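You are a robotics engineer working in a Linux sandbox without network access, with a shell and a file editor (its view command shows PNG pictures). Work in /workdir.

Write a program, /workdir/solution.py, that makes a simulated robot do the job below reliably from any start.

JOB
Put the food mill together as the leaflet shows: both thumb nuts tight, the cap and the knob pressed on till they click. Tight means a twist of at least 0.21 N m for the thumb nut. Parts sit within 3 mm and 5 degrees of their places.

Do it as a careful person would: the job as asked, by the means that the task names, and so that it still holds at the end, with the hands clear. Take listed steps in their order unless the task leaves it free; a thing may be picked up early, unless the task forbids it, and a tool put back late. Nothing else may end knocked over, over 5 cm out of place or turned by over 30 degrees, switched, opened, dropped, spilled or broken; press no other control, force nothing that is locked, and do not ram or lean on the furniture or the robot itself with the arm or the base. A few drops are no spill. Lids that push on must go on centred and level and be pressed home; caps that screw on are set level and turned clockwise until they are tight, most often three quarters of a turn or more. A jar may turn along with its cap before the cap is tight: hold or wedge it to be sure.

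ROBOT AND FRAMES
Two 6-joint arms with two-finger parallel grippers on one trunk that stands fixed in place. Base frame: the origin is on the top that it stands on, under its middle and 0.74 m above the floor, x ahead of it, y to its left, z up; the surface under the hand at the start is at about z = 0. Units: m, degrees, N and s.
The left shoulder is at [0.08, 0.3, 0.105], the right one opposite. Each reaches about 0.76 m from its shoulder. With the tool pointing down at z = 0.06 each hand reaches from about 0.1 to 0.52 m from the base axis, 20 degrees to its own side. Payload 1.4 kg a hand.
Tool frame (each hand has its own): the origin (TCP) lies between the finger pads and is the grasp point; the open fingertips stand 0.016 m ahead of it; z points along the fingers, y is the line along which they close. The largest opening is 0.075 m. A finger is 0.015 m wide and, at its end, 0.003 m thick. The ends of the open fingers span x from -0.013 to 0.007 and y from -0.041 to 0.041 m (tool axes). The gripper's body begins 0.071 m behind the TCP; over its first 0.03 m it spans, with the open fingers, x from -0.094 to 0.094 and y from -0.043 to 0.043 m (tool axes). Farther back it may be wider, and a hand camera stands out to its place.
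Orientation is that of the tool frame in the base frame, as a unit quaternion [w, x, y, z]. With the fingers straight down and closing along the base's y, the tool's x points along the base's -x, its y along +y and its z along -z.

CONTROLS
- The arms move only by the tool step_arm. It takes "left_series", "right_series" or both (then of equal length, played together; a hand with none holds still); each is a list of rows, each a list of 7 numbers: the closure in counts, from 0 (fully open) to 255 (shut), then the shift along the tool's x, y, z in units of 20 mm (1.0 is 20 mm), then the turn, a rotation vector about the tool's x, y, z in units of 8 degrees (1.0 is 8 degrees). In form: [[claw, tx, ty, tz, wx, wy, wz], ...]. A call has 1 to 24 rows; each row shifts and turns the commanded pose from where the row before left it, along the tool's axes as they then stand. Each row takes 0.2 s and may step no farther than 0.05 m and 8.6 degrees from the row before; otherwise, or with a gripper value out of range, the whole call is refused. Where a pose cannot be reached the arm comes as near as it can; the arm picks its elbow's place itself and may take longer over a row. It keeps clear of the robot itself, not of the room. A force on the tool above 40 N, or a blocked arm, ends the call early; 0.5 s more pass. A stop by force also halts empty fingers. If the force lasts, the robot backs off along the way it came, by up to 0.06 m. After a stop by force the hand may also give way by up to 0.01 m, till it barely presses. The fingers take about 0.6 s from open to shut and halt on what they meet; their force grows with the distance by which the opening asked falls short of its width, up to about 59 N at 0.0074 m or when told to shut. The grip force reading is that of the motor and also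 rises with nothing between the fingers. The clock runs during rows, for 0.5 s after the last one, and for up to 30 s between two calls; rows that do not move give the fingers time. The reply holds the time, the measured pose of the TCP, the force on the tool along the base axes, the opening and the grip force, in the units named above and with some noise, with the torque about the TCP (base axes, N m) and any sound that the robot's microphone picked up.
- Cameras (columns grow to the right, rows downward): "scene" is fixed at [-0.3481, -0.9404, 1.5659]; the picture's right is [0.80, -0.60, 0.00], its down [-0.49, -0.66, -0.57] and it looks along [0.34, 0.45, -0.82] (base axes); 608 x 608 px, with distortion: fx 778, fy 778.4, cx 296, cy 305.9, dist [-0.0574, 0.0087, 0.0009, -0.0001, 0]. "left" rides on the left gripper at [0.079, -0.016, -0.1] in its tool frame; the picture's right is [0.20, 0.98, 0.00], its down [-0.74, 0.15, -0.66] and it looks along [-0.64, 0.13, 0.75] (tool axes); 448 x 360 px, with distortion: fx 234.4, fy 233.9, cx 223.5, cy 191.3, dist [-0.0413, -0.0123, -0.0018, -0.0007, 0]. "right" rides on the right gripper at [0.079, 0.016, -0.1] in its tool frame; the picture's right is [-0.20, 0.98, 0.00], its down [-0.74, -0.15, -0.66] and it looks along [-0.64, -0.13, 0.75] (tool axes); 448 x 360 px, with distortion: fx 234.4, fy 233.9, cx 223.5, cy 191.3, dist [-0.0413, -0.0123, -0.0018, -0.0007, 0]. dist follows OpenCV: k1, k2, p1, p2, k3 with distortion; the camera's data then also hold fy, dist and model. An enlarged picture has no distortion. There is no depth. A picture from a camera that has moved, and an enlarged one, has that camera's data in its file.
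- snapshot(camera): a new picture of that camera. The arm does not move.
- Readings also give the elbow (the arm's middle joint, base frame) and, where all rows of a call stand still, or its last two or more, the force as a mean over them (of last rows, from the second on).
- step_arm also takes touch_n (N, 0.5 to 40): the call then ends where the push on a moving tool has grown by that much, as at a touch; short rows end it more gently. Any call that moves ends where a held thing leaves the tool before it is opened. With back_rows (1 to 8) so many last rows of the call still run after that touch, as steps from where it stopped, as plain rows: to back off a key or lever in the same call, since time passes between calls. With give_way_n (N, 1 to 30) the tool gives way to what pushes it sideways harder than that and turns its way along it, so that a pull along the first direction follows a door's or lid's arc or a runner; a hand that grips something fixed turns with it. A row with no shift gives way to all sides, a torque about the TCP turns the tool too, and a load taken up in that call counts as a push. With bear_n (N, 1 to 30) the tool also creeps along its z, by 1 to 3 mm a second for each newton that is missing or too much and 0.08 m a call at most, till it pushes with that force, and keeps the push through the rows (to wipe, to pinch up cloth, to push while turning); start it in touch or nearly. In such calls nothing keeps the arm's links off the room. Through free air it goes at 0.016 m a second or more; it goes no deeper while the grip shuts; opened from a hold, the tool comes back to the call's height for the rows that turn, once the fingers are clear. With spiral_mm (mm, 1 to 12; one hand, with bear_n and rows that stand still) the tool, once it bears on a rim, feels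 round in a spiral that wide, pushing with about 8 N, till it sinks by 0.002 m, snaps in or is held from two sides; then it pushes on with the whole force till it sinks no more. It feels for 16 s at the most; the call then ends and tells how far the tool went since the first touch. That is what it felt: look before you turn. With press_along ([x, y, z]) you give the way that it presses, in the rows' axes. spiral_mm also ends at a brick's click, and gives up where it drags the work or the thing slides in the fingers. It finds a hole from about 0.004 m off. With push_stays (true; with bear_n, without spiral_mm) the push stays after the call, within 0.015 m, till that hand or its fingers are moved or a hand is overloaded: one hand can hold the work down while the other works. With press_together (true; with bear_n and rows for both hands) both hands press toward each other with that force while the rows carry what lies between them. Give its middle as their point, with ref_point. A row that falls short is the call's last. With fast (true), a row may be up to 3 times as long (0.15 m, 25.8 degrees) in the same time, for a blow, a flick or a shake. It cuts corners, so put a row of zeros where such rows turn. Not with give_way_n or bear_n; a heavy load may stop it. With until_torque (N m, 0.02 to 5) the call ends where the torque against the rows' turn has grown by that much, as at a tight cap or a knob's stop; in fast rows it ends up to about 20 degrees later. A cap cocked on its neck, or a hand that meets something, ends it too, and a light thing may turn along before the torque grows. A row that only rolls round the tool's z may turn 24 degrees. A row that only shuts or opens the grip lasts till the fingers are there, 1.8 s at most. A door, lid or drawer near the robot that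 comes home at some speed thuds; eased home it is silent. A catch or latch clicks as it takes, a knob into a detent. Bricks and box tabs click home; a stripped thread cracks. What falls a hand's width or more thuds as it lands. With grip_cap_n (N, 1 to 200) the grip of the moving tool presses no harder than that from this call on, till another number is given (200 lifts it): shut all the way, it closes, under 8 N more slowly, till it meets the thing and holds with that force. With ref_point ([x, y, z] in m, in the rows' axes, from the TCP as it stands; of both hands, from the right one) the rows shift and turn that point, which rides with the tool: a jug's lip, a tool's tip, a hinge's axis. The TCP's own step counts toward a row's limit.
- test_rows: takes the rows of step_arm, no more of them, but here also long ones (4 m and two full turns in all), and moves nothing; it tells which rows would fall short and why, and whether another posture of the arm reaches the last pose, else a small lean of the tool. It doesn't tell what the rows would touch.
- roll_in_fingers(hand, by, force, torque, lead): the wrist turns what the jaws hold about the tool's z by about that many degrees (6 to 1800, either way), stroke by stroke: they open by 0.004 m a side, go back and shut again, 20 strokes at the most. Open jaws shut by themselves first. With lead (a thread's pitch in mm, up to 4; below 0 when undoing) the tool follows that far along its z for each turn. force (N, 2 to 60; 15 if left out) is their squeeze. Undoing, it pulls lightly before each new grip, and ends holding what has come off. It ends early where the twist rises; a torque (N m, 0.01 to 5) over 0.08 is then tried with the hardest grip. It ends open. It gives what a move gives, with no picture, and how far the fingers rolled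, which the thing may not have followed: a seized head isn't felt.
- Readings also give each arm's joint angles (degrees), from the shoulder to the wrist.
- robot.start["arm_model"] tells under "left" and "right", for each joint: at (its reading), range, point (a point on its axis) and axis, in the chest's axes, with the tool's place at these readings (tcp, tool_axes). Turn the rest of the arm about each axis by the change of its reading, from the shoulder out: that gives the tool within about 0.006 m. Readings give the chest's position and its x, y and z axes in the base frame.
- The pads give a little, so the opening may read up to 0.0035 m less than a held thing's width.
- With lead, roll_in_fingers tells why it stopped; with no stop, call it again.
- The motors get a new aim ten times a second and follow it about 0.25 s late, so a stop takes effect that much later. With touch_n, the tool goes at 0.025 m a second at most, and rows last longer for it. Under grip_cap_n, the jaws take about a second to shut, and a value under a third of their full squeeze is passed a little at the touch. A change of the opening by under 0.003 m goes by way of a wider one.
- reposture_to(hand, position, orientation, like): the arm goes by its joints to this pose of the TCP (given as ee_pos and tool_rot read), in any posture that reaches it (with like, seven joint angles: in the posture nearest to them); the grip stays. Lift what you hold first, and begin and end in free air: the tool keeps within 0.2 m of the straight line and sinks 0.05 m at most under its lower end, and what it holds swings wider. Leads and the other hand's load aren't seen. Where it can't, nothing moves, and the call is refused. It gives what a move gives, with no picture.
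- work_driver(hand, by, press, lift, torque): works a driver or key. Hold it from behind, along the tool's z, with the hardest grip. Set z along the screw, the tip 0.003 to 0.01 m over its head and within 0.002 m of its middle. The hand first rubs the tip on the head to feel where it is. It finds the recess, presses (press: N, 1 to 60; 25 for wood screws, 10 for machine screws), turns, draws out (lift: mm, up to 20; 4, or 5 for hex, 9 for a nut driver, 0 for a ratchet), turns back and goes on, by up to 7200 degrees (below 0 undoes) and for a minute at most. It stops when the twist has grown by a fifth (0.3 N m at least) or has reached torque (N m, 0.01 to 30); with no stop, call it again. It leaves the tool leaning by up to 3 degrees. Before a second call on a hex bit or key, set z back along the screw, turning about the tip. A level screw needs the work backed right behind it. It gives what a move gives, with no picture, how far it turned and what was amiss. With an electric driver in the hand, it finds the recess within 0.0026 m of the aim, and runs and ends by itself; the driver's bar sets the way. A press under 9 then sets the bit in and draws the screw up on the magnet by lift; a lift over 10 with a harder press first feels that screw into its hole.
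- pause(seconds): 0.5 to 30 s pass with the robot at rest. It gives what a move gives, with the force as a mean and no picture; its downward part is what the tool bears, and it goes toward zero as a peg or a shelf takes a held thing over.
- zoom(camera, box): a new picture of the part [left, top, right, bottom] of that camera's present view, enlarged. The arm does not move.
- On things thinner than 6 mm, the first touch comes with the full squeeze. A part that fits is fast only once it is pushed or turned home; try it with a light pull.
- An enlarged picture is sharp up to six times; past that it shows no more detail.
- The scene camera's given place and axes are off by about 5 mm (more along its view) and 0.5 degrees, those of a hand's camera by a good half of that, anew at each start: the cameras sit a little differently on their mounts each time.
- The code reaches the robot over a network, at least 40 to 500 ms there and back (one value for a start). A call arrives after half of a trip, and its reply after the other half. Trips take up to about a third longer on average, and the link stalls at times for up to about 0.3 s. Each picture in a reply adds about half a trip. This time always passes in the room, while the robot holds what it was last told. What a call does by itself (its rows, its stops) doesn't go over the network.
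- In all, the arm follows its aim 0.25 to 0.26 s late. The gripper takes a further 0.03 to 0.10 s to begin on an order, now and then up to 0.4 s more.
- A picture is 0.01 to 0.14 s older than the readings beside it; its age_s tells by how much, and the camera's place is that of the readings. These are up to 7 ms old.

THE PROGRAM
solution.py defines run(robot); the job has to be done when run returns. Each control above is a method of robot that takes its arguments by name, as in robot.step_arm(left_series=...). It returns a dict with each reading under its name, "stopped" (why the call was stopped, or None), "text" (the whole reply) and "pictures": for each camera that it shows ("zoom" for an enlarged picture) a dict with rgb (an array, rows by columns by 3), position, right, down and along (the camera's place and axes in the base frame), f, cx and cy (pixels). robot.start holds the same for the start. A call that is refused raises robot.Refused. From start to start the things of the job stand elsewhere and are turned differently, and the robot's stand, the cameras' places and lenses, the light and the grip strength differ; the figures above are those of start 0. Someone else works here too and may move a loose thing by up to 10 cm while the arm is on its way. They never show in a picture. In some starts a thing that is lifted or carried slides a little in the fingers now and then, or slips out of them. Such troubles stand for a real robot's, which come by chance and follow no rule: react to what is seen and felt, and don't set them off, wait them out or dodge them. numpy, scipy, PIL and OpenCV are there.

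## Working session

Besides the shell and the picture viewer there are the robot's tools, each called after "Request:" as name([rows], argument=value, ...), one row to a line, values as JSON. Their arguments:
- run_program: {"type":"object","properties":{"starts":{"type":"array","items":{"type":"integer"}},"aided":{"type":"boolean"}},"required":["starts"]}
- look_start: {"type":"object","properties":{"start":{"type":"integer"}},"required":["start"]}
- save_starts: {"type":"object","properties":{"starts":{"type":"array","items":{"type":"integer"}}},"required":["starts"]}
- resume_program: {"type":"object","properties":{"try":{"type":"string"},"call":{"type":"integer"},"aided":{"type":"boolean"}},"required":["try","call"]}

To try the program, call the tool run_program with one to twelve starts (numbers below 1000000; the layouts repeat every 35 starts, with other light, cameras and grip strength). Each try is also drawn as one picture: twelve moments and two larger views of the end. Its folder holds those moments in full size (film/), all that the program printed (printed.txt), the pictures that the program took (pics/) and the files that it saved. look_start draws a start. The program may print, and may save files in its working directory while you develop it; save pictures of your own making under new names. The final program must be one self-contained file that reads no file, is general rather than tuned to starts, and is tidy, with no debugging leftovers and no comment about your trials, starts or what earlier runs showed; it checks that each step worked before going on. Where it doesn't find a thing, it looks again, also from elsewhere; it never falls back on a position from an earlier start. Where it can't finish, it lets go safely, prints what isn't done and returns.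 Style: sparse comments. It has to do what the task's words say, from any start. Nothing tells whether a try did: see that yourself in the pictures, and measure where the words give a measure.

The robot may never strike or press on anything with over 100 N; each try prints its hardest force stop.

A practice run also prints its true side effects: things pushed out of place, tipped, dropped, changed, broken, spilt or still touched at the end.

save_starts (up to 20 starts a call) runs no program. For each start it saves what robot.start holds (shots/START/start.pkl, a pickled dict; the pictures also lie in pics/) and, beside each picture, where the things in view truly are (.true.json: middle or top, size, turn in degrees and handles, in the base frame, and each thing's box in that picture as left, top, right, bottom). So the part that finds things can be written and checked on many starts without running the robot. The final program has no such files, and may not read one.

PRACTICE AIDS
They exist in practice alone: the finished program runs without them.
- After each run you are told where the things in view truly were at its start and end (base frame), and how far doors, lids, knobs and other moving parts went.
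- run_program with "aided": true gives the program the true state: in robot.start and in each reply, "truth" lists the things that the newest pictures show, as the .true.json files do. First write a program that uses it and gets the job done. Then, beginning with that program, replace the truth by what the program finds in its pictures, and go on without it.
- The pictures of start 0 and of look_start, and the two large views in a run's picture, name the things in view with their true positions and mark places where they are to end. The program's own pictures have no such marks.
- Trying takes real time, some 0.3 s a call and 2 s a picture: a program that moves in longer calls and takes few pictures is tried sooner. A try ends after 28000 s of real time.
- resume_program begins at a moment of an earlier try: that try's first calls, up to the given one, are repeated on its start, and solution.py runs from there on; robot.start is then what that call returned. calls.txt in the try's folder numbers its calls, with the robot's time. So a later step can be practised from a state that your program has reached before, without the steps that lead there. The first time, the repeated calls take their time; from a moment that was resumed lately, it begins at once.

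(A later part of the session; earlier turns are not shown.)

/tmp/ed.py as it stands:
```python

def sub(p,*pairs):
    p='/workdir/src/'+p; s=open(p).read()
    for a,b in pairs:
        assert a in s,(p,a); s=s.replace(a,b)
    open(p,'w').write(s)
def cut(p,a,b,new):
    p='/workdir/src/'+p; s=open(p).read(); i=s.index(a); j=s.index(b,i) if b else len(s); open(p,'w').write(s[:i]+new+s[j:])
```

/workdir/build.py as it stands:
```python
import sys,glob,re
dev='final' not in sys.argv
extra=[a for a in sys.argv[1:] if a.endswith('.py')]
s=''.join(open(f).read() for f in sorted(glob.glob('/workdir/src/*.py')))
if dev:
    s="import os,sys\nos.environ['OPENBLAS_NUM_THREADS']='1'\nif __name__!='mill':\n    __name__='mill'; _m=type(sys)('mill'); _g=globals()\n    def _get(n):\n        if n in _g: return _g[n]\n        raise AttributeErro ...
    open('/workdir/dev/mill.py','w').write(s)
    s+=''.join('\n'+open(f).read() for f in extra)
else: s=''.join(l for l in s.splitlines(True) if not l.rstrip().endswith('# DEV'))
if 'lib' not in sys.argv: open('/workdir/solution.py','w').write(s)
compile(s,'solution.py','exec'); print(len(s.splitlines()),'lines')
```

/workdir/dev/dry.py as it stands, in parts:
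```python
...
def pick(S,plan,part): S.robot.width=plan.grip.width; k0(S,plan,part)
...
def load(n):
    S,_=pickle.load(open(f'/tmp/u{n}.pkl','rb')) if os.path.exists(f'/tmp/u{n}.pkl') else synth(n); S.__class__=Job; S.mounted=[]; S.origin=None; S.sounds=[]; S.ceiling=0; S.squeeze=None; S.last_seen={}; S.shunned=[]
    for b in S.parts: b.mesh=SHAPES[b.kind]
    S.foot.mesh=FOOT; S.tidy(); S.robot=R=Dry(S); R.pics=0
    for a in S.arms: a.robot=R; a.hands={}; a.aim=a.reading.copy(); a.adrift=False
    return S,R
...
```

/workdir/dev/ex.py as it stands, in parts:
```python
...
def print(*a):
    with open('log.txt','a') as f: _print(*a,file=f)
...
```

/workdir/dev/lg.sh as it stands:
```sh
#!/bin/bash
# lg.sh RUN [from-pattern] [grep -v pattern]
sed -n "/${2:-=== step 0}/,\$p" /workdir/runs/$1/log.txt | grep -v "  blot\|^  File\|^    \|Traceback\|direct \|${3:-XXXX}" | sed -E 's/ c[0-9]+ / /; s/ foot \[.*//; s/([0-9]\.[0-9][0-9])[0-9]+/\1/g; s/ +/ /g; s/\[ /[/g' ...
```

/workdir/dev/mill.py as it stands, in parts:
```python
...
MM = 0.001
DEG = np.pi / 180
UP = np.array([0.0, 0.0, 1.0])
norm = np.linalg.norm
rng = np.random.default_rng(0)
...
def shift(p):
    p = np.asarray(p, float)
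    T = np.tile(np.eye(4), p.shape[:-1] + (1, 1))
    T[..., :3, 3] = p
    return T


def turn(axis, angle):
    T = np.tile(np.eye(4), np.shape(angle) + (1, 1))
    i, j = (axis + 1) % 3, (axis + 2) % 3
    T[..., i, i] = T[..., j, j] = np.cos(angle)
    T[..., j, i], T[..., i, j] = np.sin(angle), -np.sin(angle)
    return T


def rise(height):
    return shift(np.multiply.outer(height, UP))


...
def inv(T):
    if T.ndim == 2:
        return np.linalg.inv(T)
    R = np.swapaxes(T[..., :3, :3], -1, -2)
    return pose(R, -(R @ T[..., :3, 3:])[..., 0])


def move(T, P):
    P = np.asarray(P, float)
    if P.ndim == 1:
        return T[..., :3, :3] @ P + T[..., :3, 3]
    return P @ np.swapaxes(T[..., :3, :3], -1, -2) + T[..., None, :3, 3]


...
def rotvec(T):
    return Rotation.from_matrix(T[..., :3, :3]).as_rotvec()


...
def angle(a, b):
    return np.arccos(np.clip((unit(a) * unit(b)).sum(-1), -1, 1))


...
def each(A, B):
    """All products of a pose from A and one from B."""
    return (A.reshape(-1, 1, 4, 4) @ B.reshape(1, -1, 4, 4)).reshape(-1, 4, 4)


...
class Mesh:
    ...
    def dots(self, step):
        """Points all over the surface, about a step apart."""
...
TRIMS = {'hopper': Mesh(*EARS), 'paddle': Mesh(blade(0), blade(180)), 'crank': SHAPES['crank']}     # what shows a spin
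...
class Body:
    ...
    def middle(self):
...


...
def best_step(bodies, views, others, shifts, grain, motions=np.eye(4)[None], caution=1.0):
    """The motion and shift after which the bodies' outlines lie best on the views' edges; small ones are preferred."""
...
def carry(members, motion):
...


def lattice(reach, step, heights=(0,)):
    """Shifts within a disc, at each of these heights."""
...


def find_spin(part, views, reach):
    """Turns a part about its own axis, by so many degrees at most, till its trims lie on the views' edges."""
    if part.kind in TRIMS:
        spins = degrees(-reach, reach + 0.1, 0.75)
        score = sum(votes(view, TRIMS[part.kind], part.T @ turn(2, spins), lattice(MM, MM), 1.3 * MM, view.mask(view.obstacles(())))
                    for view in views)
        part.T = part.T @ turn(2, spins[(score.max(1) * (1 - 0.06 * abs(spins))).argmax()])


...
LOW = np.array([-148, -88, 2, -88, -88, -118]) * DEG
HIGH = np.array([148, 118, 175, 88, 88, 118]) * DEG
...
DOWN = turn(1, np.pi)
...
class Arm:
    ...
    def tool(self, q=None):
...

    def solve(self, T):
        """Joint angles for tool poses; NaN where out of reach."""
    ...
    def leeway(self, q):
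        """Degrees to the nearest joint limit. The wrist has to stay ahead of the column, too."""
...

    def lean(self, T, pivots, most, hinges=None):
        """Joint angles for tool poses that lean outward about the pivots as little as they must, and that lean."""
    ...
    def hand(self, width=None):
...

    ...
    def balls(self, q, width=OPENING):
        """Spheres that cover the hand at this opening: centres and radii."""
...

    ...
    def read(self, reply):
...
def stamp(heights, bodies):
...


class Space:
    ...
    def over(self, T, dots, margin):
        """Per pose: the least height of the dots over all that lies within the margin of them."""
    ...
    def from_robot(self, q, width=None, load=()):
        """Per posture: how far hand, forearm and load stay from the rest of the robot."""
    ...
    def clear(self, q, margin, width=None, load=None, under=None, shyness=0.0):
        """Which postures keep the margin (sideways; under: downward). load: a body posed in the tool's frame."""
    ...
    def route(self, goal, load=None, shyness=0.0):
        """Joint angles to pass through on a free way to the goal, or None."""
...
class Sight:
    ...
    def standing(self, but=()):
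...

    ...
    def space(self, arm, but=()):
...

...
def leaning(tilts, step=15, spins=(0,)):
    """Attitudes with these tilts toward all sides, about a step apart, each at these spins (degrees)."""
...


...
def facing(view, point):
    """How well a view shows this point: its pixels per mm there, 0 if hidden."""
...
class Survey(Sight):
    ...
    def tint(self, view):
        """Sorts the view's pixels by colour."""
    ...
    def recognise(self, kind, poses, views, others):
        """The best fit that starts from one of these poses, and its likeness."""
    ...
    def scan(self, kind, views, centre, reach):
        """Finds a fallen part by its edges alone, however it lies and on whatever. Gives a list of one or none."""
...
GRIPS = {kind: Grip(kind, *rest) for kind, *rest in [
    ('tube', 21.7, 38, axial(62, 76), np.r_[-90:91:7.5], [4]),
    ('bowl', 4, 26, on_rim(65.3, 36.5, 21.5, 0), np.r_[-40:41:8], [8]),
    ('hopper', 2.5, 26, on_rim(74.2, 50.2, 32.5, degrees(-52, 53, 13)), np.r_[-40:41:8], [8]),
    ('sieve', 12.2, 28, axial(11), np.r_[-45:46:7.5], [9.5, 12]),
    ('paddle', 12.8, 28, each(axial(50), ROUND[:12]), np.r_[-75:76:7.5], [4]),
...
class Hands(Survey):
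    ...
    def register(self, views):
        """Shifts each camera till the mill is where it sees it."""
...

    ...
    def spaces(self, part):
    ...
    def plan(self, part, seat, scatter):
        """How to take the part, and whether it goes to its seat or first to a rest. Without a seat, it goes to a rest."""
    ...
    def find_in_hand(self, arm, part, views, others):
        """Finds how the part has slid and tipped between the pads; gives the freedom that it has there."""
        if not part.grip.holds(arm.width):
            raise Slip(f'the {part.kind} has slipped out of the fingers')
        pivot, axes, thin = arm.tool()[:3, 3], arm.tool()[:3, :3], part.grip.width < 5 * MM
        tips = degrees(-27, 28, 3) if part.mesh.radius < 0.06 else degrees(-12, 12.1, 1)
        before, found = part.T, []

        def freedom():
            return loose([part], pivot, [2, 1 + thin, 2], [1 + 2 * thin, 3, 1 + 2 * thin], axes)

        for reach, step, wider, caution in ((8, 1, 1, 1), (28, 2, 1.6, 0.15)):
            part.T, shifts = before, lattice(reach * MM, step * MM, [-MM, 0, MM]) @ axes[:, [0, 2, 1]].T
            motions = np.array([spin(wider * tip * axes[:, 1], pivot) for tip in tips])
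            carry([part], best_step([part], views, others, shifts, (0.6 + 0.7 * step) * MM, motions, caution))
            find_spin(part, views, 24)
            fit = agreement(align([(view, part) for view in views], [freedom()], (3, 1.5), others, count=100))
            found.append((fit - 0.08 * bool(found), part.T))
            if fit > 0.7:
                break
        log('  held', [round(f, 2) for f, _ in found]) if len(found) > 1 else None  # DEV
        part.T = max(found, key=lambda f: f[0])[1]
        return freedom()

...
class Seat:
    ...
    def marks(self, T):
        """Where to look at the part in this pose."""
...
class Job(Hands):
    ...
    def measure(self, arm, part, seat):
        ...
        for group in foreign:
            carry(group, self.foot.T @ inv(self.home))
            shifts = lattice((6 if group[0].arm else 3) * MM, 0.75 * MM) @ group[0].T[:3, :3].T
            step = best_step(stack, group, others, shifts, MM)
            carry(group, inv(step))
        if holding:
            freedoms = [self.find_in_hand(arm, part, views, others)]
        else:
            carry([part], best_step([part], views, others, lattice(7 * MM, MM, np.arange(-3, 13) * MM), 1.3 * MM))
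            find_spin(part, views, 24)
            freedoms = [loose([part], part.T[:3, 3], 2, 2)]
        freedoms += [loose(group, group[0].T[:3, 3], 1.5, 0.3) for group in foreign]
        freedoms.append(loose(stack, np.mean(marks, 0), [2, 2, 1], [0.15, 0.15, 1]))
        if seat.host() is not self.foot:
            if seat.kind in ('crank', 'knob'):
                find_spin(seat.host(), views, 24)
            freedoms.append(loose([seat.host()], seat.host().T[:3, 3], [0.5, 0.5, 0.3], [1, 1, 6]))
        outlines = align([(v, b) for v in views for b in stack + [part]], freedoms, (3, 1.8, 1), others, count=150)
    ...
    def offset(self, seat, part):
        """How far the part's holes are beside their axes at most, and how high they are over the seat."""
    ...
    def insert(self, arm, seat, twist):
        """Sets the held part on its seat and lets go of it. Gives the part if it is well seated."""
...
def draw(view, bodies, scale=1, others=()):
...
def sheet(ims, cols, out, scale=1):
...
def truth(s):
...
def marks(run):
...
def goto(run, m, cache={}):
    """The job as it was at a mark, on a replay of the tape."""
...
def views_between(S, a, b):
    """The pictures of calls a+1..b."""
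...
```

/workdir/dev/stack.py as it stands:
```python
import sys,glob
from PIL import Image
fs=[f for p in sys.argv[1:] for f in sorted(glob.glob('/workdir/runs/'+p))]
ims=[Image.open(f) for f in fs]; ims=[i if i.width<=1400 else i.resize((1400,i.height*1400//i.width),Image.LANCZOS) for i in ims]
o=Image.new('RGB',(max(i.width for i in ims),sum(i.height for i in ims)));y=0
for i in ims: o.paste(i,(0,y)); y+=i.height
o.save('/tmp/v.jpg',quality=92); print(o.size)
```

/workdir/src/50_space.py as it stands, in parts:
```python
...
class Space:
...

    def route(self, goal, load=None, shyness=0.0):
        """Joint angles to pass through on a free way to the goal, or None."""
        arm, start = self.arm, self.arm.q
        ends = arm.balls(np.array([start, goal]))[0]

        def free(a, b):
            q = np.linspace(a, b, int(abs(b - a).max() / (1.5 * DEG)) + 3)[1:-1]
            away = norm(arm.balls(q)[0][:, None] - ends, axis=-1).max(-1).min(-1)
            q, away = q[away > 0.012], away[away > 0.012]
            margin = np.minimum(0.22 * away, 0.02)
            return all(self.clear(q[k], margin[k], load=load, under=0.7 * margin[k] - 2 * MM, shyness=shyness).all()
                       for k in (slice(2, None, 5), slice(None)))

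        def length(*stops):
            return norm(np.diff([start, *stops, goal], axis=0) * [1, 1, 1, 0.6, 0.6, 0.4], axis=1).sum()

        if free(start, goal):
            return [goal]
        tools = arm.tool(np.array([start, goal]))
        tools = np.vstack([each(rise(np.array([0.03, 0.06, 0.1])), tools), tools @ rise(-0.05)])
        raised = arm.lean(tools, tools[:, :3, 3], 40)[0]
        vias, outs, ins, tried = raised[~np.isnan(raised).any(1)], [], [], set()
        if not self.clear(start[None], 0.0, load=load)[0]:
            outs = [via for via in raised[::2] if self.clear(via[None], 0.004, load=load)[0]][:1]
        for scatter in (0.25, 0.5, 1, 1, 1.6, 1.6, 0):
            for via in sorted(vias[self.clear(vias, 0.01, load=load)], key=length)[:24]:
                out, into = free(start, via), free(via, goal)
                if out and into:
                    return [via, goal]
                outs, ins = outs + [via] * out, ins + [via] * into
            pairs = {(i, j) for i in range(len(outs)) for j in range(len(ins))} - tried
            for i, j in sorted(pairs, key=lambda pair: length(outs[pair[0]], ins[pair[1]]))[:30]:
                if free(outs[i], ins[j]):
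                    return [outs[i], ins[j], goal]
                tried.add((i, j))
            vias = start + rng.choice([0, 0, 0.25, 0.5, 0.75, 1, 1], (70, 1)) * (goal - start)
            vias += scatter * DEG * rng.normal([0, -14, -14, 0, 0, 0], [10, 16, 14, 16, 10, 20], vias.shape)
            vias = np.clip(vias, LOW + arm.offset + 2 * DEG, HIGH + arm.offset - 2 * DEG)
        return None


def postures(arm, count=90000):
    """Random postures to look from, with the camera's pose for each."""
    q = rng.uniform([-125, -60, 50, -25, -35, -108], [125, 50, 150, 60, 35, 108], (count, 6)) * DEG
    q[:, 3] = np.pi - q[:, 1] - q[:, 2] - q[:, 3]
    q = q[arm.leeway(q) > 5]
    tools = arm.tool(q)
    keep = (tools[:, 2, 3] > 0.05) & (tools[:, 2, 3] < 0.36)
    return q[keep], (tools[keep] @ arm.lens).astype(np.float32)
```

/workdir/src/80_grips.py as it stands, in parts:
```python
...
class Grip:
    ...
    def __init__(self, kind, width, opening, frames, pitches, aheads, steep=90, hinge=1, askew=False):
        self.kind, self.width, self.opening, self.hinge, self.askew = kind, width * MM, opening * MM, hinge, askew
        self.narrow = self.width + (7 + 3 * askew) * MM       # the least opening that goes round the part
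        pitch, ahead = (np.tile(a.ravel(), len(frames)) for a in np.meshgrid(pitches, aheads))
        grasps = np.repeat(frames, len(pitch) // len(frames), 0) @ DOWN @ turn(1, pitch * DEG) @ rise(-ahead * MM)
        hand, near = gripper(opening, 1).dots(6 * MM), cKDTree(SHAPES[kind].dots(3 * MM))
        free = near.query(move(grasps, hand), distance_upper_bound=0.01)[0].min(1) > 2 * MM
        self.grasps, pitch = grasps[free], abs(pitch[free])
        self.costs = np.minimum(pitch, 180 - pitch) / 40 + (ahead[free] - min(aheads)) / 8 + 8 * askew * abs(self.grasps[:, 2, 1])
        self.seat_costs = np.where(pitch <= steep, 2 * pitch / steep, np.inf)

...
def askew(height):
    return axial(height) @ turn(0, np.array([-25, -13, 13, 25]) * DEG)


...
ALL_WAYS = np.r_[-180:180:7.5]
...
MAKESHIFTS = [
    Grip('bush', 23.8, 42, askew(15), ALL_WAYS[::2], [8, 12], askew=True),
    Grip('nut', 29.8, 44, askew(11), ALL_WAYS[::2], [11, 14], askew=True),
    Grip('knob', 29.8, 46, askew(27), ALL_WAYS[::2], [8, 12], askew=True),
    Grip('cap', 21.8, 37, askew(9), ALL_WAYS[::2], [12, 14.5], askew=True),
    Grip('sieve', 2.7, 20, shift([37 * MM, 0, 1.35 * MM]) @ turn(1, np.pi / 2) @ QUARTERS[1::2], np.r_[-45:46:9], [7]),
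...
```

```bash
cd /workdir; exec 2>&1; cat > /tmp/a.py <<'E'
import sys; sys.path.insert(0,'/workdir/dev')
from dry import *
ims=[]
for n in (15,17,11,13):
    S,R=load(n); print(n,S.foot.middle[:2],[(b.kind,(b.middle/MM).round(),round(angle(b.T[:3,2],UP)/DEG)) for b in S.parts if b.kind in('nut','cap','bush','knob') and norm(b.middle[:2]-[.06,-.3])<.14])
    print([(t['kind'],t['centre'],t['tilt'],t['foot_top_z']) for t in truth(n) if norm(np.array(t['centre'][:2])-[.06,-.3])<.12])
    h=stamp(S.slopes,S.standing()); im=cv2.applyColorMap(np.uint8(np.clip(np.sqrt(h/0.16),0,1)*255),cv2.COLORMAP_TURBO)[...,::-1]
    ims.append(cv2.resize(np.ascontiguousarray(im[200:360,270:430][::-1,::-1]),None,fx=2.5,fy=2.5,interpolation=0))
sheet(ims,4,'/tmp/v.jpg')
E
timeout 200 python /tmp/a.py
```

```text
15 [ 0.257 -0.264] [('nut', array([ 145., -292.,   11.]), 1)]
[]
17 [ 0.257 -0.264] [('nut', array([ 146., -250.,    9.]), 0), ('cap', array([ 143., -316.,    8.]), 0)]
[('nut', [0.146, -0.25, 0.009], 0, [0.0, 0.018]), ('cap', [0.143, -0.316, 0.009], 0, [0.0, 0.017])]
11 [ 0.257 -0.264] [('cap', array([ 132., -351.,    8.]), 0)]
[('cap', [0.132, -0.351, 0.009], 0, [0.0, 0.017])]
13 [0.256 0.038] [('cap', array([ 133., -332.,    8.]), 0)]
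[('cap', [0.133, -0.332, 0.009], 0, [0.0, 0.017])]
```

View /tmp/v.jpg

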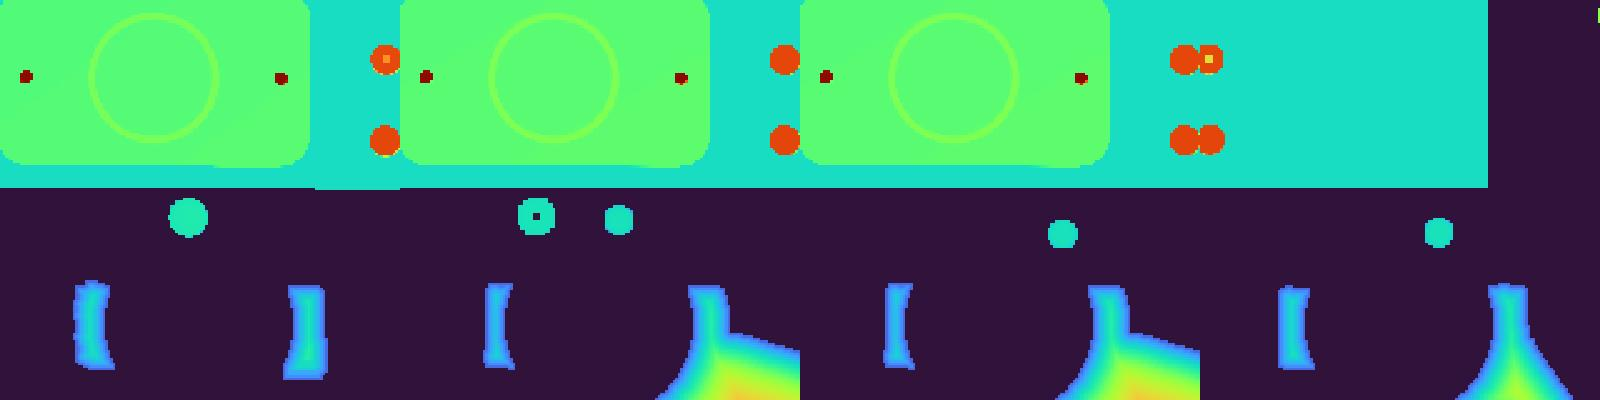

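```bash
cd /workdir; exec 2>&1; cat > /tmp/a.py <<'E'
import sys; sys.path.insert(0,'/workdir/dev')
from dry import *
for n,kind in ((15,'nut'),(17,'cap'),(11,'cap'),(0,'cap')):
    S,R=load(n); arm=S.arms[1]; part=min([b for b in S.parts if b.kind==kind],key=lambda b:norm(b.middle-arm.base)); S.squeeze=part.middle
    sp=S.spaces(part)[1]; N=200000; g=GRIPS[kind]
    yaw,pitch,roll,h,dx=rng.uniform([-180,-50,-40,4,-6],[180,50,40,15,6],(N,5)).T
    top=part.mesh.points[:,2].max()
    T=shift(part.T[:3,3]+UP*(top-7*MM))@turn(2,yaw*DEG)@turn(0,roll*DEG)@DOWN@turn(1,pitch*DEG)@shift(np.c_[dx,0*dx,-h]*MM)
    q=arm.solve(T); k=np.flatnonzero(arm.leeway(q)>1); gap=sp.from_robot(q[k],g.narrow); k,gap=k[gap>-8*MM],gap[gap>-8*MM]
    ov=sp.over(T[k],arm.hand(g.narrow).dots(9*MM),2*MM); print(n,kind,part.middle,len(k),(ov>MM).sum(),'errors',(arm.errors/np.repeat([DEG,MM],[6,3])).round(1))
    k,gap=k[ov>MM],gap[ov>MM]
    for lim in (3,14,26,40):
        m=abs(roll[k])<lim
        if m.any(): j=gap[m].argmax(); i=k[m][j]; print('  roll<',lim,'gap',round(gap[m][j]/MM,1),'n>1mm',(gap[m]>MM).sum(),np.round([yaw[i],pitch[i],roll[i],h[i],dx[i]]),(q[i]/DEG).round(),'back',[round(float(sp.from_robot(arm.solve(T[i:i+1]@rise(-d)),g.narrow)[0])/MM) if not np.isnan(arm.solve(T[i]@rise(-d))).any() else None for d in(.02,.045)],'up',sp.from_robot(arm.solve(rise(.015)@T[i:i+1]),g.narrow)/MM)
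E
timeout 300 python /tmp/a.py
```

```text
15 nut [ 0.145 -0.292  0.011] 40708 359 errors [-0.2  0.3 -0.3  2.  -0.1 -0.4  0.  -2.4  0.2]
  roll< 3 gap 6.0 n>1mm 10 [-27.  11.  -2.  14.   6.] [ -7. -20. 147.  65.  -2.  20.] back [8, 9] up [4.246]
  roll< 14 gap 10.1 n>1mm 48 [-13.   8. -12.  14.   5.] [ 12. -18. 146.  65.   8.  26.] back [14, 13] up [9.973]
  roll< 26 gap 12.1 n>1mm 79 [ -9.   8. -20.  14.   6.] [ 22. -13. 144.  67.  13.  34.] back [16, 16] up [11.858]
  roll< 40 gap 12.1 n>1mm 81 [ -9.   8. -20.  14.   6.] [ 22. -13. 144.  67.  13.  34.] back [16, 16] up [11.858]
17 cap [ 0.143 -0.316  0.009] 41520 924 errors [-0.   0.1 -0.3  1.3 -0.1 -1.1 -0.  -0.7  1.4]
  roll< 3 gap 13.0 n>1mm 20 [-56.  20.   0.  13.   3.] [-37. -10. 145.  64.  -7.  18.] back [16, 18] up [9.667]
  roll< 14 gap 13.0 n>1mm 87 [-56.  20.   0.  13.   3.] [-37. -10. 145.  64.  -7.  18.] back [16, 18] up [9.667]
  roll< 26 gap 13.0 n>1mm 161 [-56.  20.   0.  13.   3.] [-37. -10. 145.  64.  -7.  18.] back [16, 18] up [9.667]
  roll< 40 gap 13.0 n>1mm 174 [-56.  20.   0.  13.   3.] [-37. -10. 145.  64.  -7.  18.] back [16, 18] up [9.667]
11 cap [ 0.132 -0.351  0.009] 44234 1978 errors [-0.   0.1 -0.3  1.3 -0.1 -1.1 -0.  -0.7  1.4]
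  roll< 3 gap 2.5 n>1mm 3 [-71.  -3.  -2.  14.  -6.] [-45. -32. 150.  61.   3.  26.] back [1, 6] up [1.96]
  roll< 14 gap 13.3 n>1mm 160 [-58.  14. -14.  14.   4.] [-35.  -9. 142.  65.   7.  26.] back [16, 25] up [10.398]
  roll< 26 gap 21.2 n>1mm 490 [ 5. 12. 24. 13.  3.] [-36.  -3. 140.  68.  -9. -46.] back [23, 29] up [18.159]
  roll< 40 gap 21.2 n>1mm 507 [ 5. 12. 24. 13.  3.] [-36.  -3. 140.  68.  -9. -46.] back [23, 29] up [18.159]
0 cap [ 0.143 -0.288  0.009] 40181 292 errors [-0.1  0.2 -0.7  0.8 -0.2 -1.6  1.3 -0.9 -0.2]
  roll< 3 gap 16.2 n>1mm 25 [-36.  26.   1.  15.   4.] [-18.  -3. 142.  66.  -8.  16.] back [20, 23] up [14.82]
  roll< 14 gap 16.2 n>1mm 44 [-36.  26.   1.  15.   4.] [-18.  -3. 142.  66.  -8.  16.] back [20, 23] up [14.82]
  roll< 26 gap 16.2 n>1mm 44 [-36.  26.   1.  15.   4.] [-18.  -3. 142.  66.  -8.  16.] back [20, 23] up [14.82]
  roll< 40 gap 16.2 n>1mm 44 [-36.  26.   1.  15.   4.] [-18.  -3. 142.  66.  -8.  16.] back [20, 23] up [14.82]
```

```bash
cd /workdir; exec 2>&1; cat > /tmp/e.py <<'E'
exec(open('/tmp/ed.py').read())
sub('80_grips.py',('[-25, -13, 13, 25]','[-25, -13, 0, 13, 25]'),
('''        grasps = np.repeat(frames, len(pitch) // len(frames), 0) @ DOWN @ turn(1, pitch * DEG) @ rise(-ahead * MM)
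''','''        grasps = np.repeat(frames, len(pitch) // len(frames), 0) @ DOWN @ turn(1, pitch * DEG) @ rise(-ahead * MM)
        grasps = grasps @ shift([4 * MM * askew, 0, 0])
'''),
("askew(15), ALL_WAYS[::2], [8, 12]","askew(15), ALL_WAYS, [8, 13, 18]"),("askew(11), ALL_WAYS[::2], [11, 14]","askew(11), ALL_WAYS, [11, 14]"),
("askew(27), ALL_WAYS[::2], [8, 12]","askew(27), ALL_WAYS, [8, 13]"),("askew(9), ALL_WAYS[::2], [12, 14.5]","askew(9), ALL_WAYS, [12, 14.5]"))
E
python /tmp/e.py; python build.py lib; (timeout 570 python dev/dry.py 15 0 11 > /tmp/o1 2>&1 & timeout 570 python dev/dry.py 17 13 18 > /tmp/o2 2>&1; wait); tail -n 12 /tmp/o1 /tmp/o2
```

```text
2599 lines
==> /tmp/o1 <==
15 cpu 104 t 1274 calls 469 pics 253 later knob7/7 nutinf/inf (r15 13) knob:r120>l68m>r23 cap:r142m>l53>r8
0 cpu 39 t 1091 calls 397 pics 237 later nut8/8 capinf/inf nut:r4!sr33 cap:r15!m>r8
11 cpu 36 t 1075 calls 388 pics 242 later capinf/inf (r15 12) [there is no free way to put the cap down] cap:r23!

==> /tmp/o2 <==
17 cpu 47 t 1145 calls 423 pics 260 later nutinf/5 (r11 10) capinf/inf (r13 15) nut:r30>r0sr30
13 cpu 46 t 1114 calls 412 pics 237 later nutinf/3 (r8 9) capinf/inf cap:r30!m>l15
18 cpu 45 t 1106 calls 402 pics 230 later capinf/inf bush:r60! cap:r76!m>l45
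```

```bash
cd /workdir; exec 2>&1; cat > /tmp/a.py <<'E'
import sys; sys.path.insert(0,'/workdir/dev')
from dry import *
S,R=load(11); R.kind='cap'; R.seat=None
part=next(b for b in S.parts if b.kind=='cap'); plan=S.plan(part,None,0); S.pick(plan,part); arm=plan.arm
print(plan.goal[:3,3],plan.goal[:3,2],arm.q/DEG,arm.tool()[:3,3]); load_=S.loads[arm]
above=rise(.03)@plan.goal@inv(load_.T); q,lean=arm.lean(above[None],above[None,:3,3],20); sp=S.space(arm); print(q/DEG,lean,sp.clear(q,.002,load=load_),sp.from_robot(q),sp.from_robot(arm.q[None]),sp.from_robot(arm.q[None],None,move(load_.T,load_.mesh.dots(.04))))
for m in (0,.002,.004,.01): print(m,sp.clear(np.array([arm.q,q[0]]),m,load=load_))
print([sp.route(q[0],load_,.003) is not None for _ in range(4)])
T=arm.tool(); 
for nm,TT in (('up',rise(np.arange(1,11)*.01)@T),('back',T@rise(-np.arange(1,11)*.01))):
    qq=arm.lean(TT,TT[:,:3,3],40)[0]; print(nm,(sp.from_robot(qq)/MM).round(),(sp.over(arm.tool(qq),arm.hand().dots(.009),.01)/MM).round())
TT=rise(np.arange(1,11)*.01)@above; qq=arm.lean(TT,TT[:,:3,3],40)[0]; print((sp.from_robot(qq)/MM).round(),(sp.over(arm.tool(qq),arm.hand().dots(.009),.01)/MM).round())
E
timeout 300 python /tmp/a.py | cut -c1-250
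```

```text
[0.11 0.   0.  ] [0. 0. 1.] [-30.685 -17.758 137.587  74.367  -5.007 -42.141] [ 0.135 -0.359  0.06 ]
[[ 69.593  17.438 103.425  60.671 -14.899  23.537]] [0.] [ True] [0.036] [0.015] [0.015]
0 [ True  True]
0.002 [ True  True]
0.004 [ True  True]
0.01 [False  True]
[True, False, False, False]
up [13. 13. 14. 11. 10. 11. 13. 17. 22. 28.] [-10.  -0.  10.  20.  30.  42. 112. 123. 133. 141.]
back [16. 18. 21. 21. 23. 25. 29. 34. 41. 47.] [-35. -32. -30. -20. -10.  -1.  13.  29.  53.  59.]
[38. 39. 41. 43. 46. 49. 52. 54. 57. 60.] [ 44.  54.  64.  74.  84.  94. 104. 114. 124. 134.]
```

```bash
cd /workdir; exec 2>&1; cat > /tmp/e.py <<'E'
exec(open('/tmp/ed.py').read())
cut('50_space.py','    def route(','def postures','''    def route(self, goal, load=None, shyness=0.0):
        """Joint angles to pass through on a free way to the goal, or None. The margin grows with the distance from both ends."""
        arm, start, growth = self.arm, self.arm.q, 0.22
        ends = arm.balls(np.array([start, goal]))[0]

        def passable(q):
            away = norm(arm.balls(q)[0][:, None] - ends, axis=-1).max(-1).min(-1)
            margin = np.minimum(growth * away, 0.02)
            return (away < 0.012) | self.clear(q, margin, load=load, under=0.7 * margin - 2 * MM, shyness=shyness)

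        def free(a, b):
            q = np.linspace(a, b, int(abs(b - a).max() / (1.5 * DEG)) + 5)[1:-1]
            return passable(q[2::5]).all() and passable(q).all()

        def length(*stops):
            return norm(np.diff(stops, axis=0) * [1, 1, 1, 0.6, 0.6, 0.4], axis=1).sum()

        def extend(tree, via):
            for way in tree[:1] + sorted(tree[1:], key=lambda way: length(way[-1], via))[:2]:
                if free(way[-1], via):
                    tree.append(way + [via])
                    return tree[-1]

        if free(start, goal):
            return [goal]
        tools = arm.tool(np.array([start, goal]))
        tools = np.vstack([each(rise(np.array([0.03, 0.06, 0.1])), tools), tools @ rise(-0.05)])
        raised = arm.lean(tools, tools[:, :3, 3], 40)[0]
        vias, outs, ins = raised[~np.isnan(raised).any(1)], [[start]], [[goal]]
        if not self.clear(start[None], 0.0, load=load)[0]:
            outs += [[start, via] for via in raised[::2] if self.clear(via[None], 0.004, load=load)[0]][:1]
        for effort, scatter in enumerate((0.25, 0.5, 1, 1, 1.6) * 2):
            for via in sorted(vias[passable(vias)], key=lambda via: length(start, via, goal))[:30]:
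                out, into = extend(outs, via), extend(ins, via)
                if out and into:
                    way = out + into[-2::-1]
                    for k in range(len(way) - 2, 0, -1):
                        if free(way[k - 1], way[k + 1]):
                            del way[k]
                    return way[1:]
            vias = start + rng.choice([0, 0, 0.25, 0.5, 0.75, 1, 1], (70, 1)) * (goal - start)
            vias += scatter * DEG * rng.normal([0, -14, -14, 0, 0, 0], [10, 16, 14, 16, 10, 20], vias.shape)
            twigs = np.array([way[-1] for way in min(outs, ins, key=len)])
            vias[:10 * effort] = (rng.choice(twigs, 70) + rng.normal(0, 7 * DEG, vias.shape))[:10 * effort] if effort < 6 else vias[:10 * effort]
            vias, growth = np.clip(vias, LOW + arm.offset + 2 * DEG, HIGH + arm.offset - 2 * DEG), 0.22 if effort < 4 else 0.13
        return None


''')
sub('50_space.py',('''            vias[:10 * effort] = (rng.choice(twigs, 70) + rng.normal(0, 7 * DEG, vias.shape))[:10 * effort] if effort < 6 else vias[:10 * effort]
''','''            if effort % 2:
                vias[::2] = rng.choice(twigs, 35) + rng.normal(0, 7 * DEG, (35, 6))
'''))
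E
python /tmp/e.py; python build.py lib; sed -i 's/^print(\[sp.route.*/for _ in range(6):\n    t=time.process_time(); w=sp.route(q[0],load_,.003); print(w and len(w),round(time.process_time()-t,1))\nexit()/' /tmp/a.py; timeout 300 python /tmp/a.py | tail -6
```

```text
2607 lines
6 2.3
4 2.4
4 2.2
5 2.3
6 2.2
4 2.8
```

```bash
cd /workdir; exec 2>&1; cat > /tmp/a.py <<'E'
import sys; sys.path.insert(0,'/workdir/dev')
import mill; from mill import *
ims=[]
for s in (1,3,4,5,6,8,9):
    run=f'018_start{s}'; M=marks(run)
    for i,m in enumerate(M):
        if m[1]=='inspect' and m[2]['parts'][m[3][0][1]][0] in('hopper','paddle'):
            S,(part,)=goto(run,m); V=[S.tint(v) for v in views_between(S,m[0],M[i+1][0] if i+1<len(M) else m[0]+12) if v.zoomed][:2]
            if not V: continue
            t=time.process_time(); b,l=S.recognise(part.kind,[part.T],V,S.standing([part]))
            print(s,m[0],part.kind,round(l,2),'spin',round(rotvec(inv(part.T)@b.T)[2]/DEG),round(time.process_time()-t,1))
            if part.kind=='hopper' and len(ims)<8: ims.append(draw(V[0],[b]))
sheet(ims,4,'/tmp/v.jpg',.8)
E
timeout 500 python /tmp/a.py
```

```text
1 230 hopper 0.79 spin 6 0.4
1 327 paddle 0.79 spin 13 0.4
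3 298 hopper 0.78 spin 6 0.4
3 514 paddle 0.74 spin -1 0.4
3 541 paddle 0.08 spin -34 0.4
4 239 hopper 0.69 spin -73 0.4
4 314 hopper 0.52 spin -81 0.3
4 342 hopper 0.24 spin -17 0.4
4 411 hopper 0.28 spin 27 0.3
4 439 hopper 0.34 spin 24 0.3
4 452 hopper 0.26 spin -35 0.3
5 228 hopper 0.82 spin 0 0.4
5 289 hopper 0.78 spin 1 0.3
5 391 paddle 0.81 spin 0 0.3
5 677 paddle 0.03 spin -38 0.2
5 718 paddle 0.67 spin 0 0.3
5 791 paddle 0.5 spin 2 0.3
6 244 hopper 0.83 spin -26 0.3
6 572 hopper 0.7 spin -2 0.4
6 674 paddle 0.77 spin 0 0.3
8 233 hopper 0.71 spin 1 0.4
8 342 paddle 0.74 spin 0 0.3
9 234 hopper 0.78 spin -1 0.3
9 343 paddle 0.7 spin -1 0.2
```

View /tmp/v.jpg

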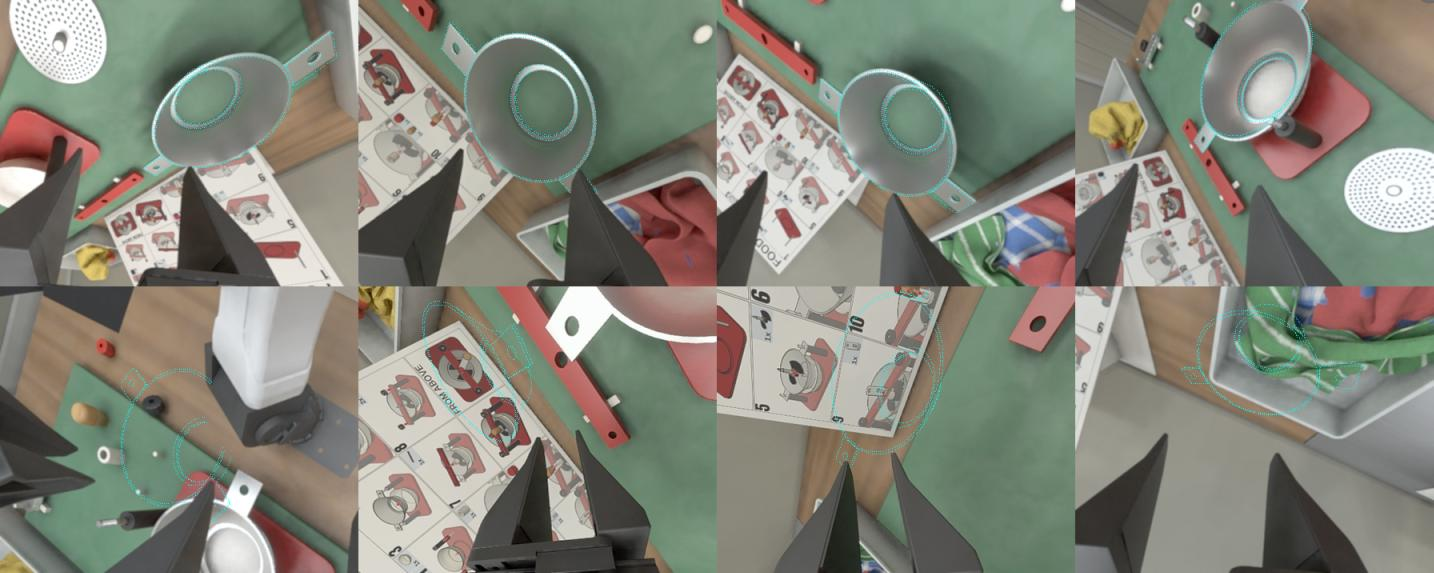

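```bash
cd /workdir; exec 2>&1; cat > /tmp/a.py <<'E'
import sys; sys.path.insert(0,'/workdir/dev')
import mill; from mill import *
ims=[]; L=[]; mill.log=lambda *a:L.append(a)
mill.keep_fit=lambda V,B,O,n:L.append(('pic',V,B,O))
for s,lo,hi in ((5,410,440),(3,530,540),(9,765,790),(1,325,360)):
    run=f'018_start{s}'; M=marks(run)
    for i,m in enumerate(M):
        if m[1] in('measure','check_hold') and lo<m[0]<hi:
            S,args=goto(run,m); L.clear(); t=time.process_time()
            try: getattr(S,m[1])(*args)
            except (Trouble,EOFError) as e: print('  T',e)
            print(s,m[0],round(time.process_time()-t,1),' | '.join(' '.join(str(np.round(x,2) if isinstance(x,(float,np.ndarray)) else x) for x in a) for a in L if a[0]!='pic')[:170])
            p=[a for a in L if a[0]=='pic']
            if p and s!=1 and len(ims)<8 and any(a[0]=='  held' for a in L): ims.append(draw(p[0][1][0],p[0][2][-1:],1,p[0][3]))
sheet(ims,4,'/tmp/v.jpg',.8)
E
timeout 500 python /tmp/a.py
```

```text
5 415 0.3   held [np.float64(0.28), np.float64(0.59)] | in hand paddle 0.82 moved [ -1.69   1.33 -15.87] [  4.46 -10.62   9.48] [-4.05]
5 421 1.9   held [np.float64(0.27), np.float64(0.43)] | measure paddle [2, 1, 1] 0.64 0.83 moved [  6.44   0.33 -17.87] [  4.4  -11.8   10.04] st [ 1.9  0.5 -1.1]
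5 426 1.7   held [np.float64(0.29), np.float64(0.48)] | measure paddle [2, 1, 1] 0.8 0.79 moved [  8.75  -0.15 -15.56] [  7.87 -13.02  16.65] st [ 1.3  1.2 -2.9]
5 434 1.8   held [np.float64(0.3), np.float64(0.65)] | measure paddle [2, 1, 1] 0.79 0.81 moved [ -2.65   1.36 -20.56] [ 7.63 -2.55 20.71] st [ 0.3  2.4 -4. ]
3 536 0.2   held [np.float64(0.49), np.float64(0.42)] | in hand paddle 0.53 moved [ 2.71 -7.43  0.7 ] [ 4.68  8.65 12.84] [1.03]
9 767 2.2 measure crank [1, 1, 1] 0.51 0.85 moved [-0.96 -1.03  1.19] [-10.17   2.92 -13.97] st [ 3.1 -0.9 -0.1]
9 786 0.1 in hand knob 0.99 moved [1.22 2.83 2.4 ] [0.04 1.52 0.06] [0.21]
1 348 0.2 in hand paddle 0.78 moved [ 1.06 -0.14  0.75] [ 0.46  1.53 -0.32] [-0.43]
1 355 1.6 measure paddle [2, 1, 1] 0.83 0.9 moved [-1.17  2.06  0.06] [ 0.03  1.53 -0.59] st [ 0.7  0.9 -0.4]
```

View /tmp/v.jpg

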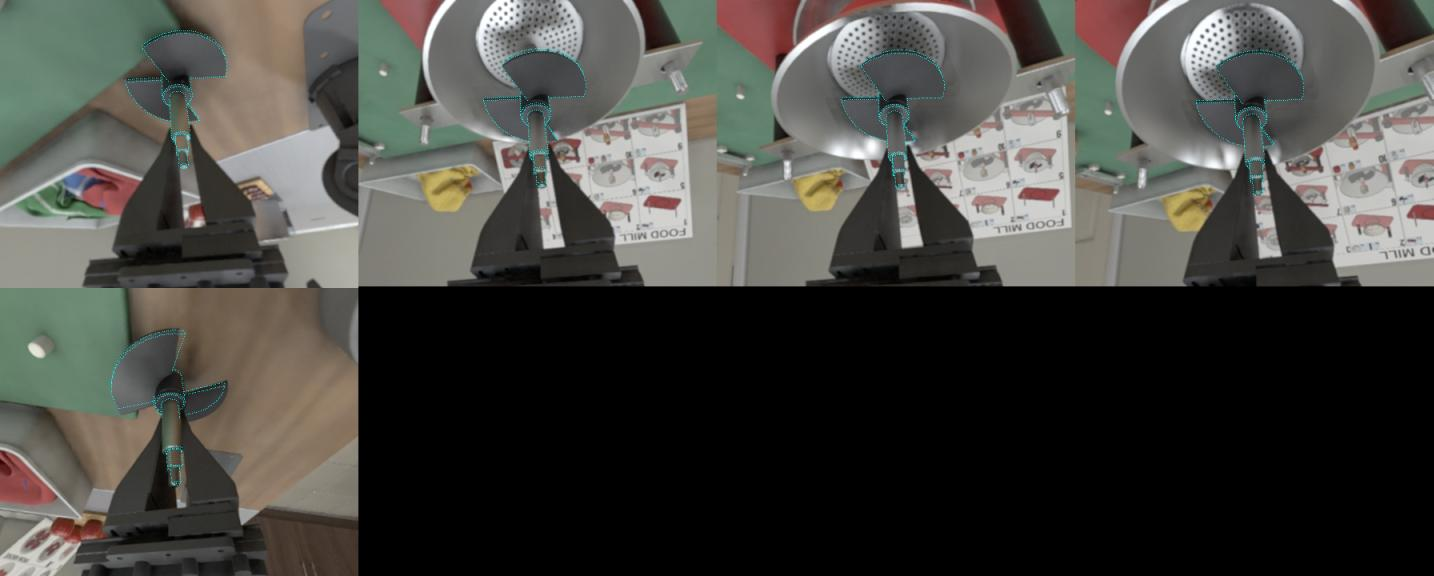

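```bash
cd /workdir; exec 2>&1; W=150 dev/lg.sh 018_start9 "=== step 10" "direct\|ground" | head -24; python dev/stack.py '018_start9/fits/077*measure*'
```

```text
1311.8 #733 === step 10 crank
1321.4 #739 inspect crank 0.82 [0.39 -0.64 0.04 ] [0.29 -3.42 -0.88] 0.94
1321.4 #739 plan crank 6.42 right True pitch 30.00 [0.02 0. 0.01] None
1328.0 #742 pregrasp crank 0.71 [1.10 0.68 0.01] [0.47]
1333.8 #746 at grasp [0.56 -0.46 -0.70] [0.8 0.3 -0.6]
1335.1 #747 gripped 23.30 [0.66 -0.26 -0.70]
1337.2 #749 in hand crank 0.93 moved [1.08 0.40 0.94] [0.03 0.67 0.32] [0.82]
1337.2 #750 stack [np.float64(0.89)] [-0.07 0.07] 0.01
1346.6 #755 measure crank [1, 1, 1] 0.88 0.89 moved [-0.97 0.01 0.12] [-0.66 -0.15 0.38] st [2.3 -0.6 -0.4]
1350.8 #759 measure crank [1, 1, 1] 0.89 0.90 moved [-0.00 -0.09 0.02] [-0.02 -0.06 0.11] st [2.9 -0.9 -0.3]
1355.8 #761 line up 2.44 [1.89] settled 0.15
1358.5 #762 slid 14.40 11.96 1.89 [0.4 1.3 -0.1]
1360.5 #763 slid 3.61 2.77 0.86 [1.5 0.9 0.5]
1362.4 #764 slid -4.00 0.20 0.79 [0.3 0.6 5.4]
1367.3 #770 measure crank [1, 1, 1] 0.37 0.87 moved [0.35 1.84 -0.33] [-6.60 0.69 -12.05] st [3. -0.9 -0.1]
1367.3 #770 seated? crank 0.37 2.27 [-0.44] 0.63
1367.3 #770 TRUE crank [288. -260. 149.] yaw 4.0 tilt 13 z [0.12, 0.17]
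1367.3 #770 === step 11 knob
1388.1 #779 inspect knob 0.84 [0.32 -0.79 0.01] [-3.86 -2.08 2.63] 79.73
1388.1 #779 plan knob 7.59 right True pitch 37.50 [0.00 0. 0.03 ] None
1394.4 #782 pregrasp knob 0.75 [1.57 -1.80 0.02] [6.11]
1398.1 #784 at grasp [0.74 -0.64 -0.09] [-2. 4. -0.5]
1399.4 #785 gripped 28.80 [1.23 -3.56 1.39]
1401.5 #787 in hand knob 0.99 moved [0.99 1.05 1.73] [-0.07 2.04 0.04] [2.09]
(1344, 447)
```

View /tmp/v.jpg

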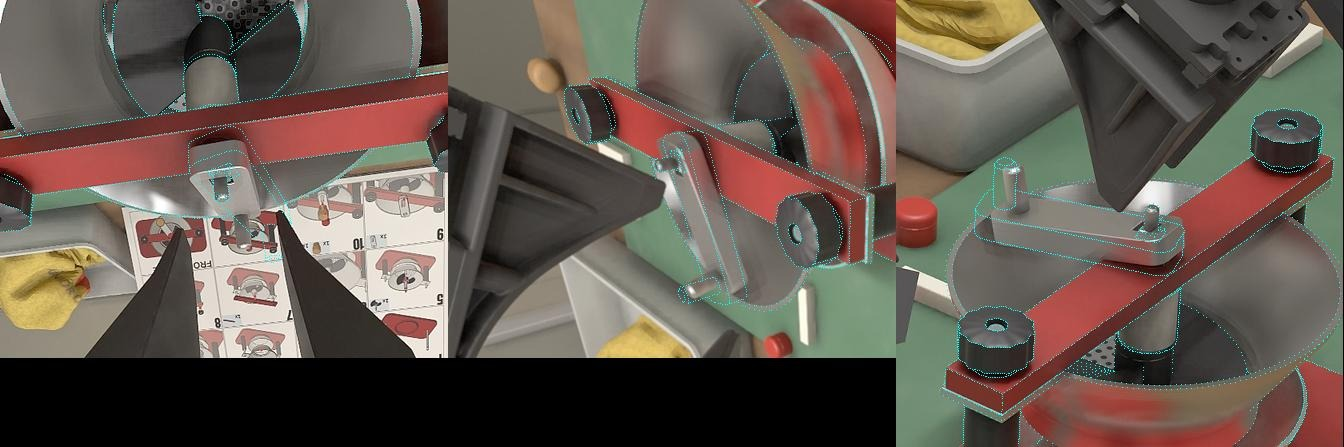

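```bash
cd /workdir; exec 2>&1; cat > /tmp/e.py <<'E'
exec(open('/tmp/ed.py').read())
sub('85_hands.py',('''            find_spin(part, views, 24)
            fit = agree''','''            find_spin(part, views, 24 * (part.kind != 'crank'))
            fit = agree'''))
sub('30_vision.py',("    if part.kind in TRIMS:\n        spins","    if part.kind in TRIMS and reach:\n        spins"))
sub('90_job.py',('''            carry([part], best_step([part], views, others, lattice(7 * MM, MM, np.arange(-3, 13) * MM), 1.3 * MM))
''','''            tilts = part.T @ leaning(np.arange(4) * min(6, 0.3 / part.mesh.radius), min(6, 0.3 / part.mesh.radius)) @ inv(part.T)
            shifts = lattice(6 * MM, 1.2 * MM, np.arange(-2, 11) * 1.2 * MM)
            find_spin(part, views, 24)
            carry([part], best_step([part], views, others, shifts, 1.4 * MM, tilts))
'''))
E
python /tmp/e.py; python build.py lib; cat > /tmp/a.py <<'E'
import sys; sys.path.insert(0,'/workdir/dev')
import mill; from mill import *
ims=[]; L=[]; mill.log=lambda *a:L.append(a)
mill.keep_fit=lambda V,B,O,n:L.append(('pic',V,B,O))
for s in (9,1):
    run=f'018_start{s}'; M=marks(run)
    for i,m in enumerate(M):
        if m[1]=='measure' and not m[2]['loads']:
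            S,args=goto(run,m); L.clear(); t=time.process_time()
            try: getattr(S,m[1])(*args)
            except (Trouble,EOFError) as e: print('  T',e); continue
            a=[a for a in L if a[0]=='measure'][0]; o=S.offset(args[2],args[1])
            print(s,m[0],round(time.process_time()-t,1),a[1],round(a[3],2),round(o[0]/MM,1),(o[1]/MM).round(1),round(angle(args[1].T[:3,2],UP)/DEG,1),end=' | ')
mill.log=print
run='018_start3'; M=marks(run); i=[k for k,m in enumerate(M) if m[0]==541][0]
S,(part,)=goto(run,M[i]); S.parts.remove(part); V=[S.tint(v) for v in views_between(S,541,600)]
c=np.r_[S.foot.middle[:2],.07]; V=[v for v in V if v.arm and facing(v,c)>.5]; print(len(V),[(v.n,v.zoomed,round(facing(v,c),2)) for v in V]); V=sorted(V,key=lambda v:-facing(v,c))[:5]
t=time.process_time(); S.register(V); B=S.scan('paddle',V,c,.135); print(time.process_time()-t)
sheet([draw(v,B) for v in V],5,'/tmp/v.jpg',.7)
E
timeout 500 python /tmp/a.py
```

```text
2610 lines
9 141 0.7 tube 0.94 0.2 [-0.1] 0.6 | 9 187 0.7 tube 0.94 1.0 [0.9] 0.4 | 9 230 1.3 bowl 0.83 0.6 [0.3] 0.7 | 9 293 2.0 hopper 0.83 0.4 [0.6 0.5] 0.4 | 9 340 1.3 sieve 0.91 1.0 [0.] 0.4 | 9 393 2.1 paddle 0.8 0.6 [-0.2] 0.4 | 9 439 1.2 bush 0.95 0.6 [-0.5] 1.1 | 9 486 3.0 bridge 0.96 1.0 [0.1 0.3] 0.3 | 9 532 1.6 nut 0.9 0.7 [7.9] 0.3 | 9 540 1.1 nut 0.93 0.6 [7.8] 0.0 | 9 617 1.0 nut 0.95 0.5 [0.3] 0.2 | 9 654 1.5 nut 0.75 0.7 [7.6] 1.2 | 9 662 1.2 nut 0.62 0.2 [7.7] 0.9 | 9 731 1.3 nut 0.94 0.5 [0.4] 0.7 | 9 767 2.7 crank 0.59 1.6 [2.4] 7.0 | 1 130 0.2 tube 1.0 1.6 [1.2] 1.1 | 1 178 0.4 tube 0.93 0.5 [0.2] 0.3 | 1 226 1.3 bowl 0.73 1.5 [0.7] 0.2 | 1 275 2.1 hopper 0.78 0.9 [-0.1 -0.5] 0.6 | 1 324 1.3 sieve 0.93 1.6 [0.4] 0.9 | 1 371 2.1 paddle 0.77 0.4 [-0.2] 0.9 | 1 420 1.6 bush 0.96 0.6 [-0.5] 0.3 |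 1 504 2.6 bridge 0.96 1.3 [0.3 0.6] 0.5 | 1 558 1.1 nut 0.82 0.5 [7.5] 1.1 | 1 566 0.9 nut 0.64 1.9 [8.3] 0.7 | 1 651 1.1 nut 0.88 1.4 [0.] 1.1 | 1 693 0.9 nut 0.9 0.3 [8.4] 0.4 | 1 700 0.6 nut 0.95 1.1 [9.1] 0.2 | 1 762 0.7 nut 0.95 1.4 [2.3] 0.4 | 1 765 1.0 nut 0.93 0.6 [0.7] 0.2 | 1 804 2.0 crank 0.89 1.1 [0.] 1.9 | 8 [(547, False, np.float64(0.84)), (548, True, np.float64(1.16)), (550, False, np.float64(0.78)), (556, False, np.float64(1.41)), (559, False, np.float64(0.93)), (562, False, np.float64(1.22)), (567, False, np.float64(0.9)), (569, False, np.float64(0.83))]
  scan paddle [ 0.382 -0.279  0.146] 0.19 [ 0.261 -0.277  0.125] 0.46 [ 0.351 -0.294  0.089] 0.19 [ 0.368 -0.224  0.155] 0.23 0.46097735742154605
17.681948847000008
```

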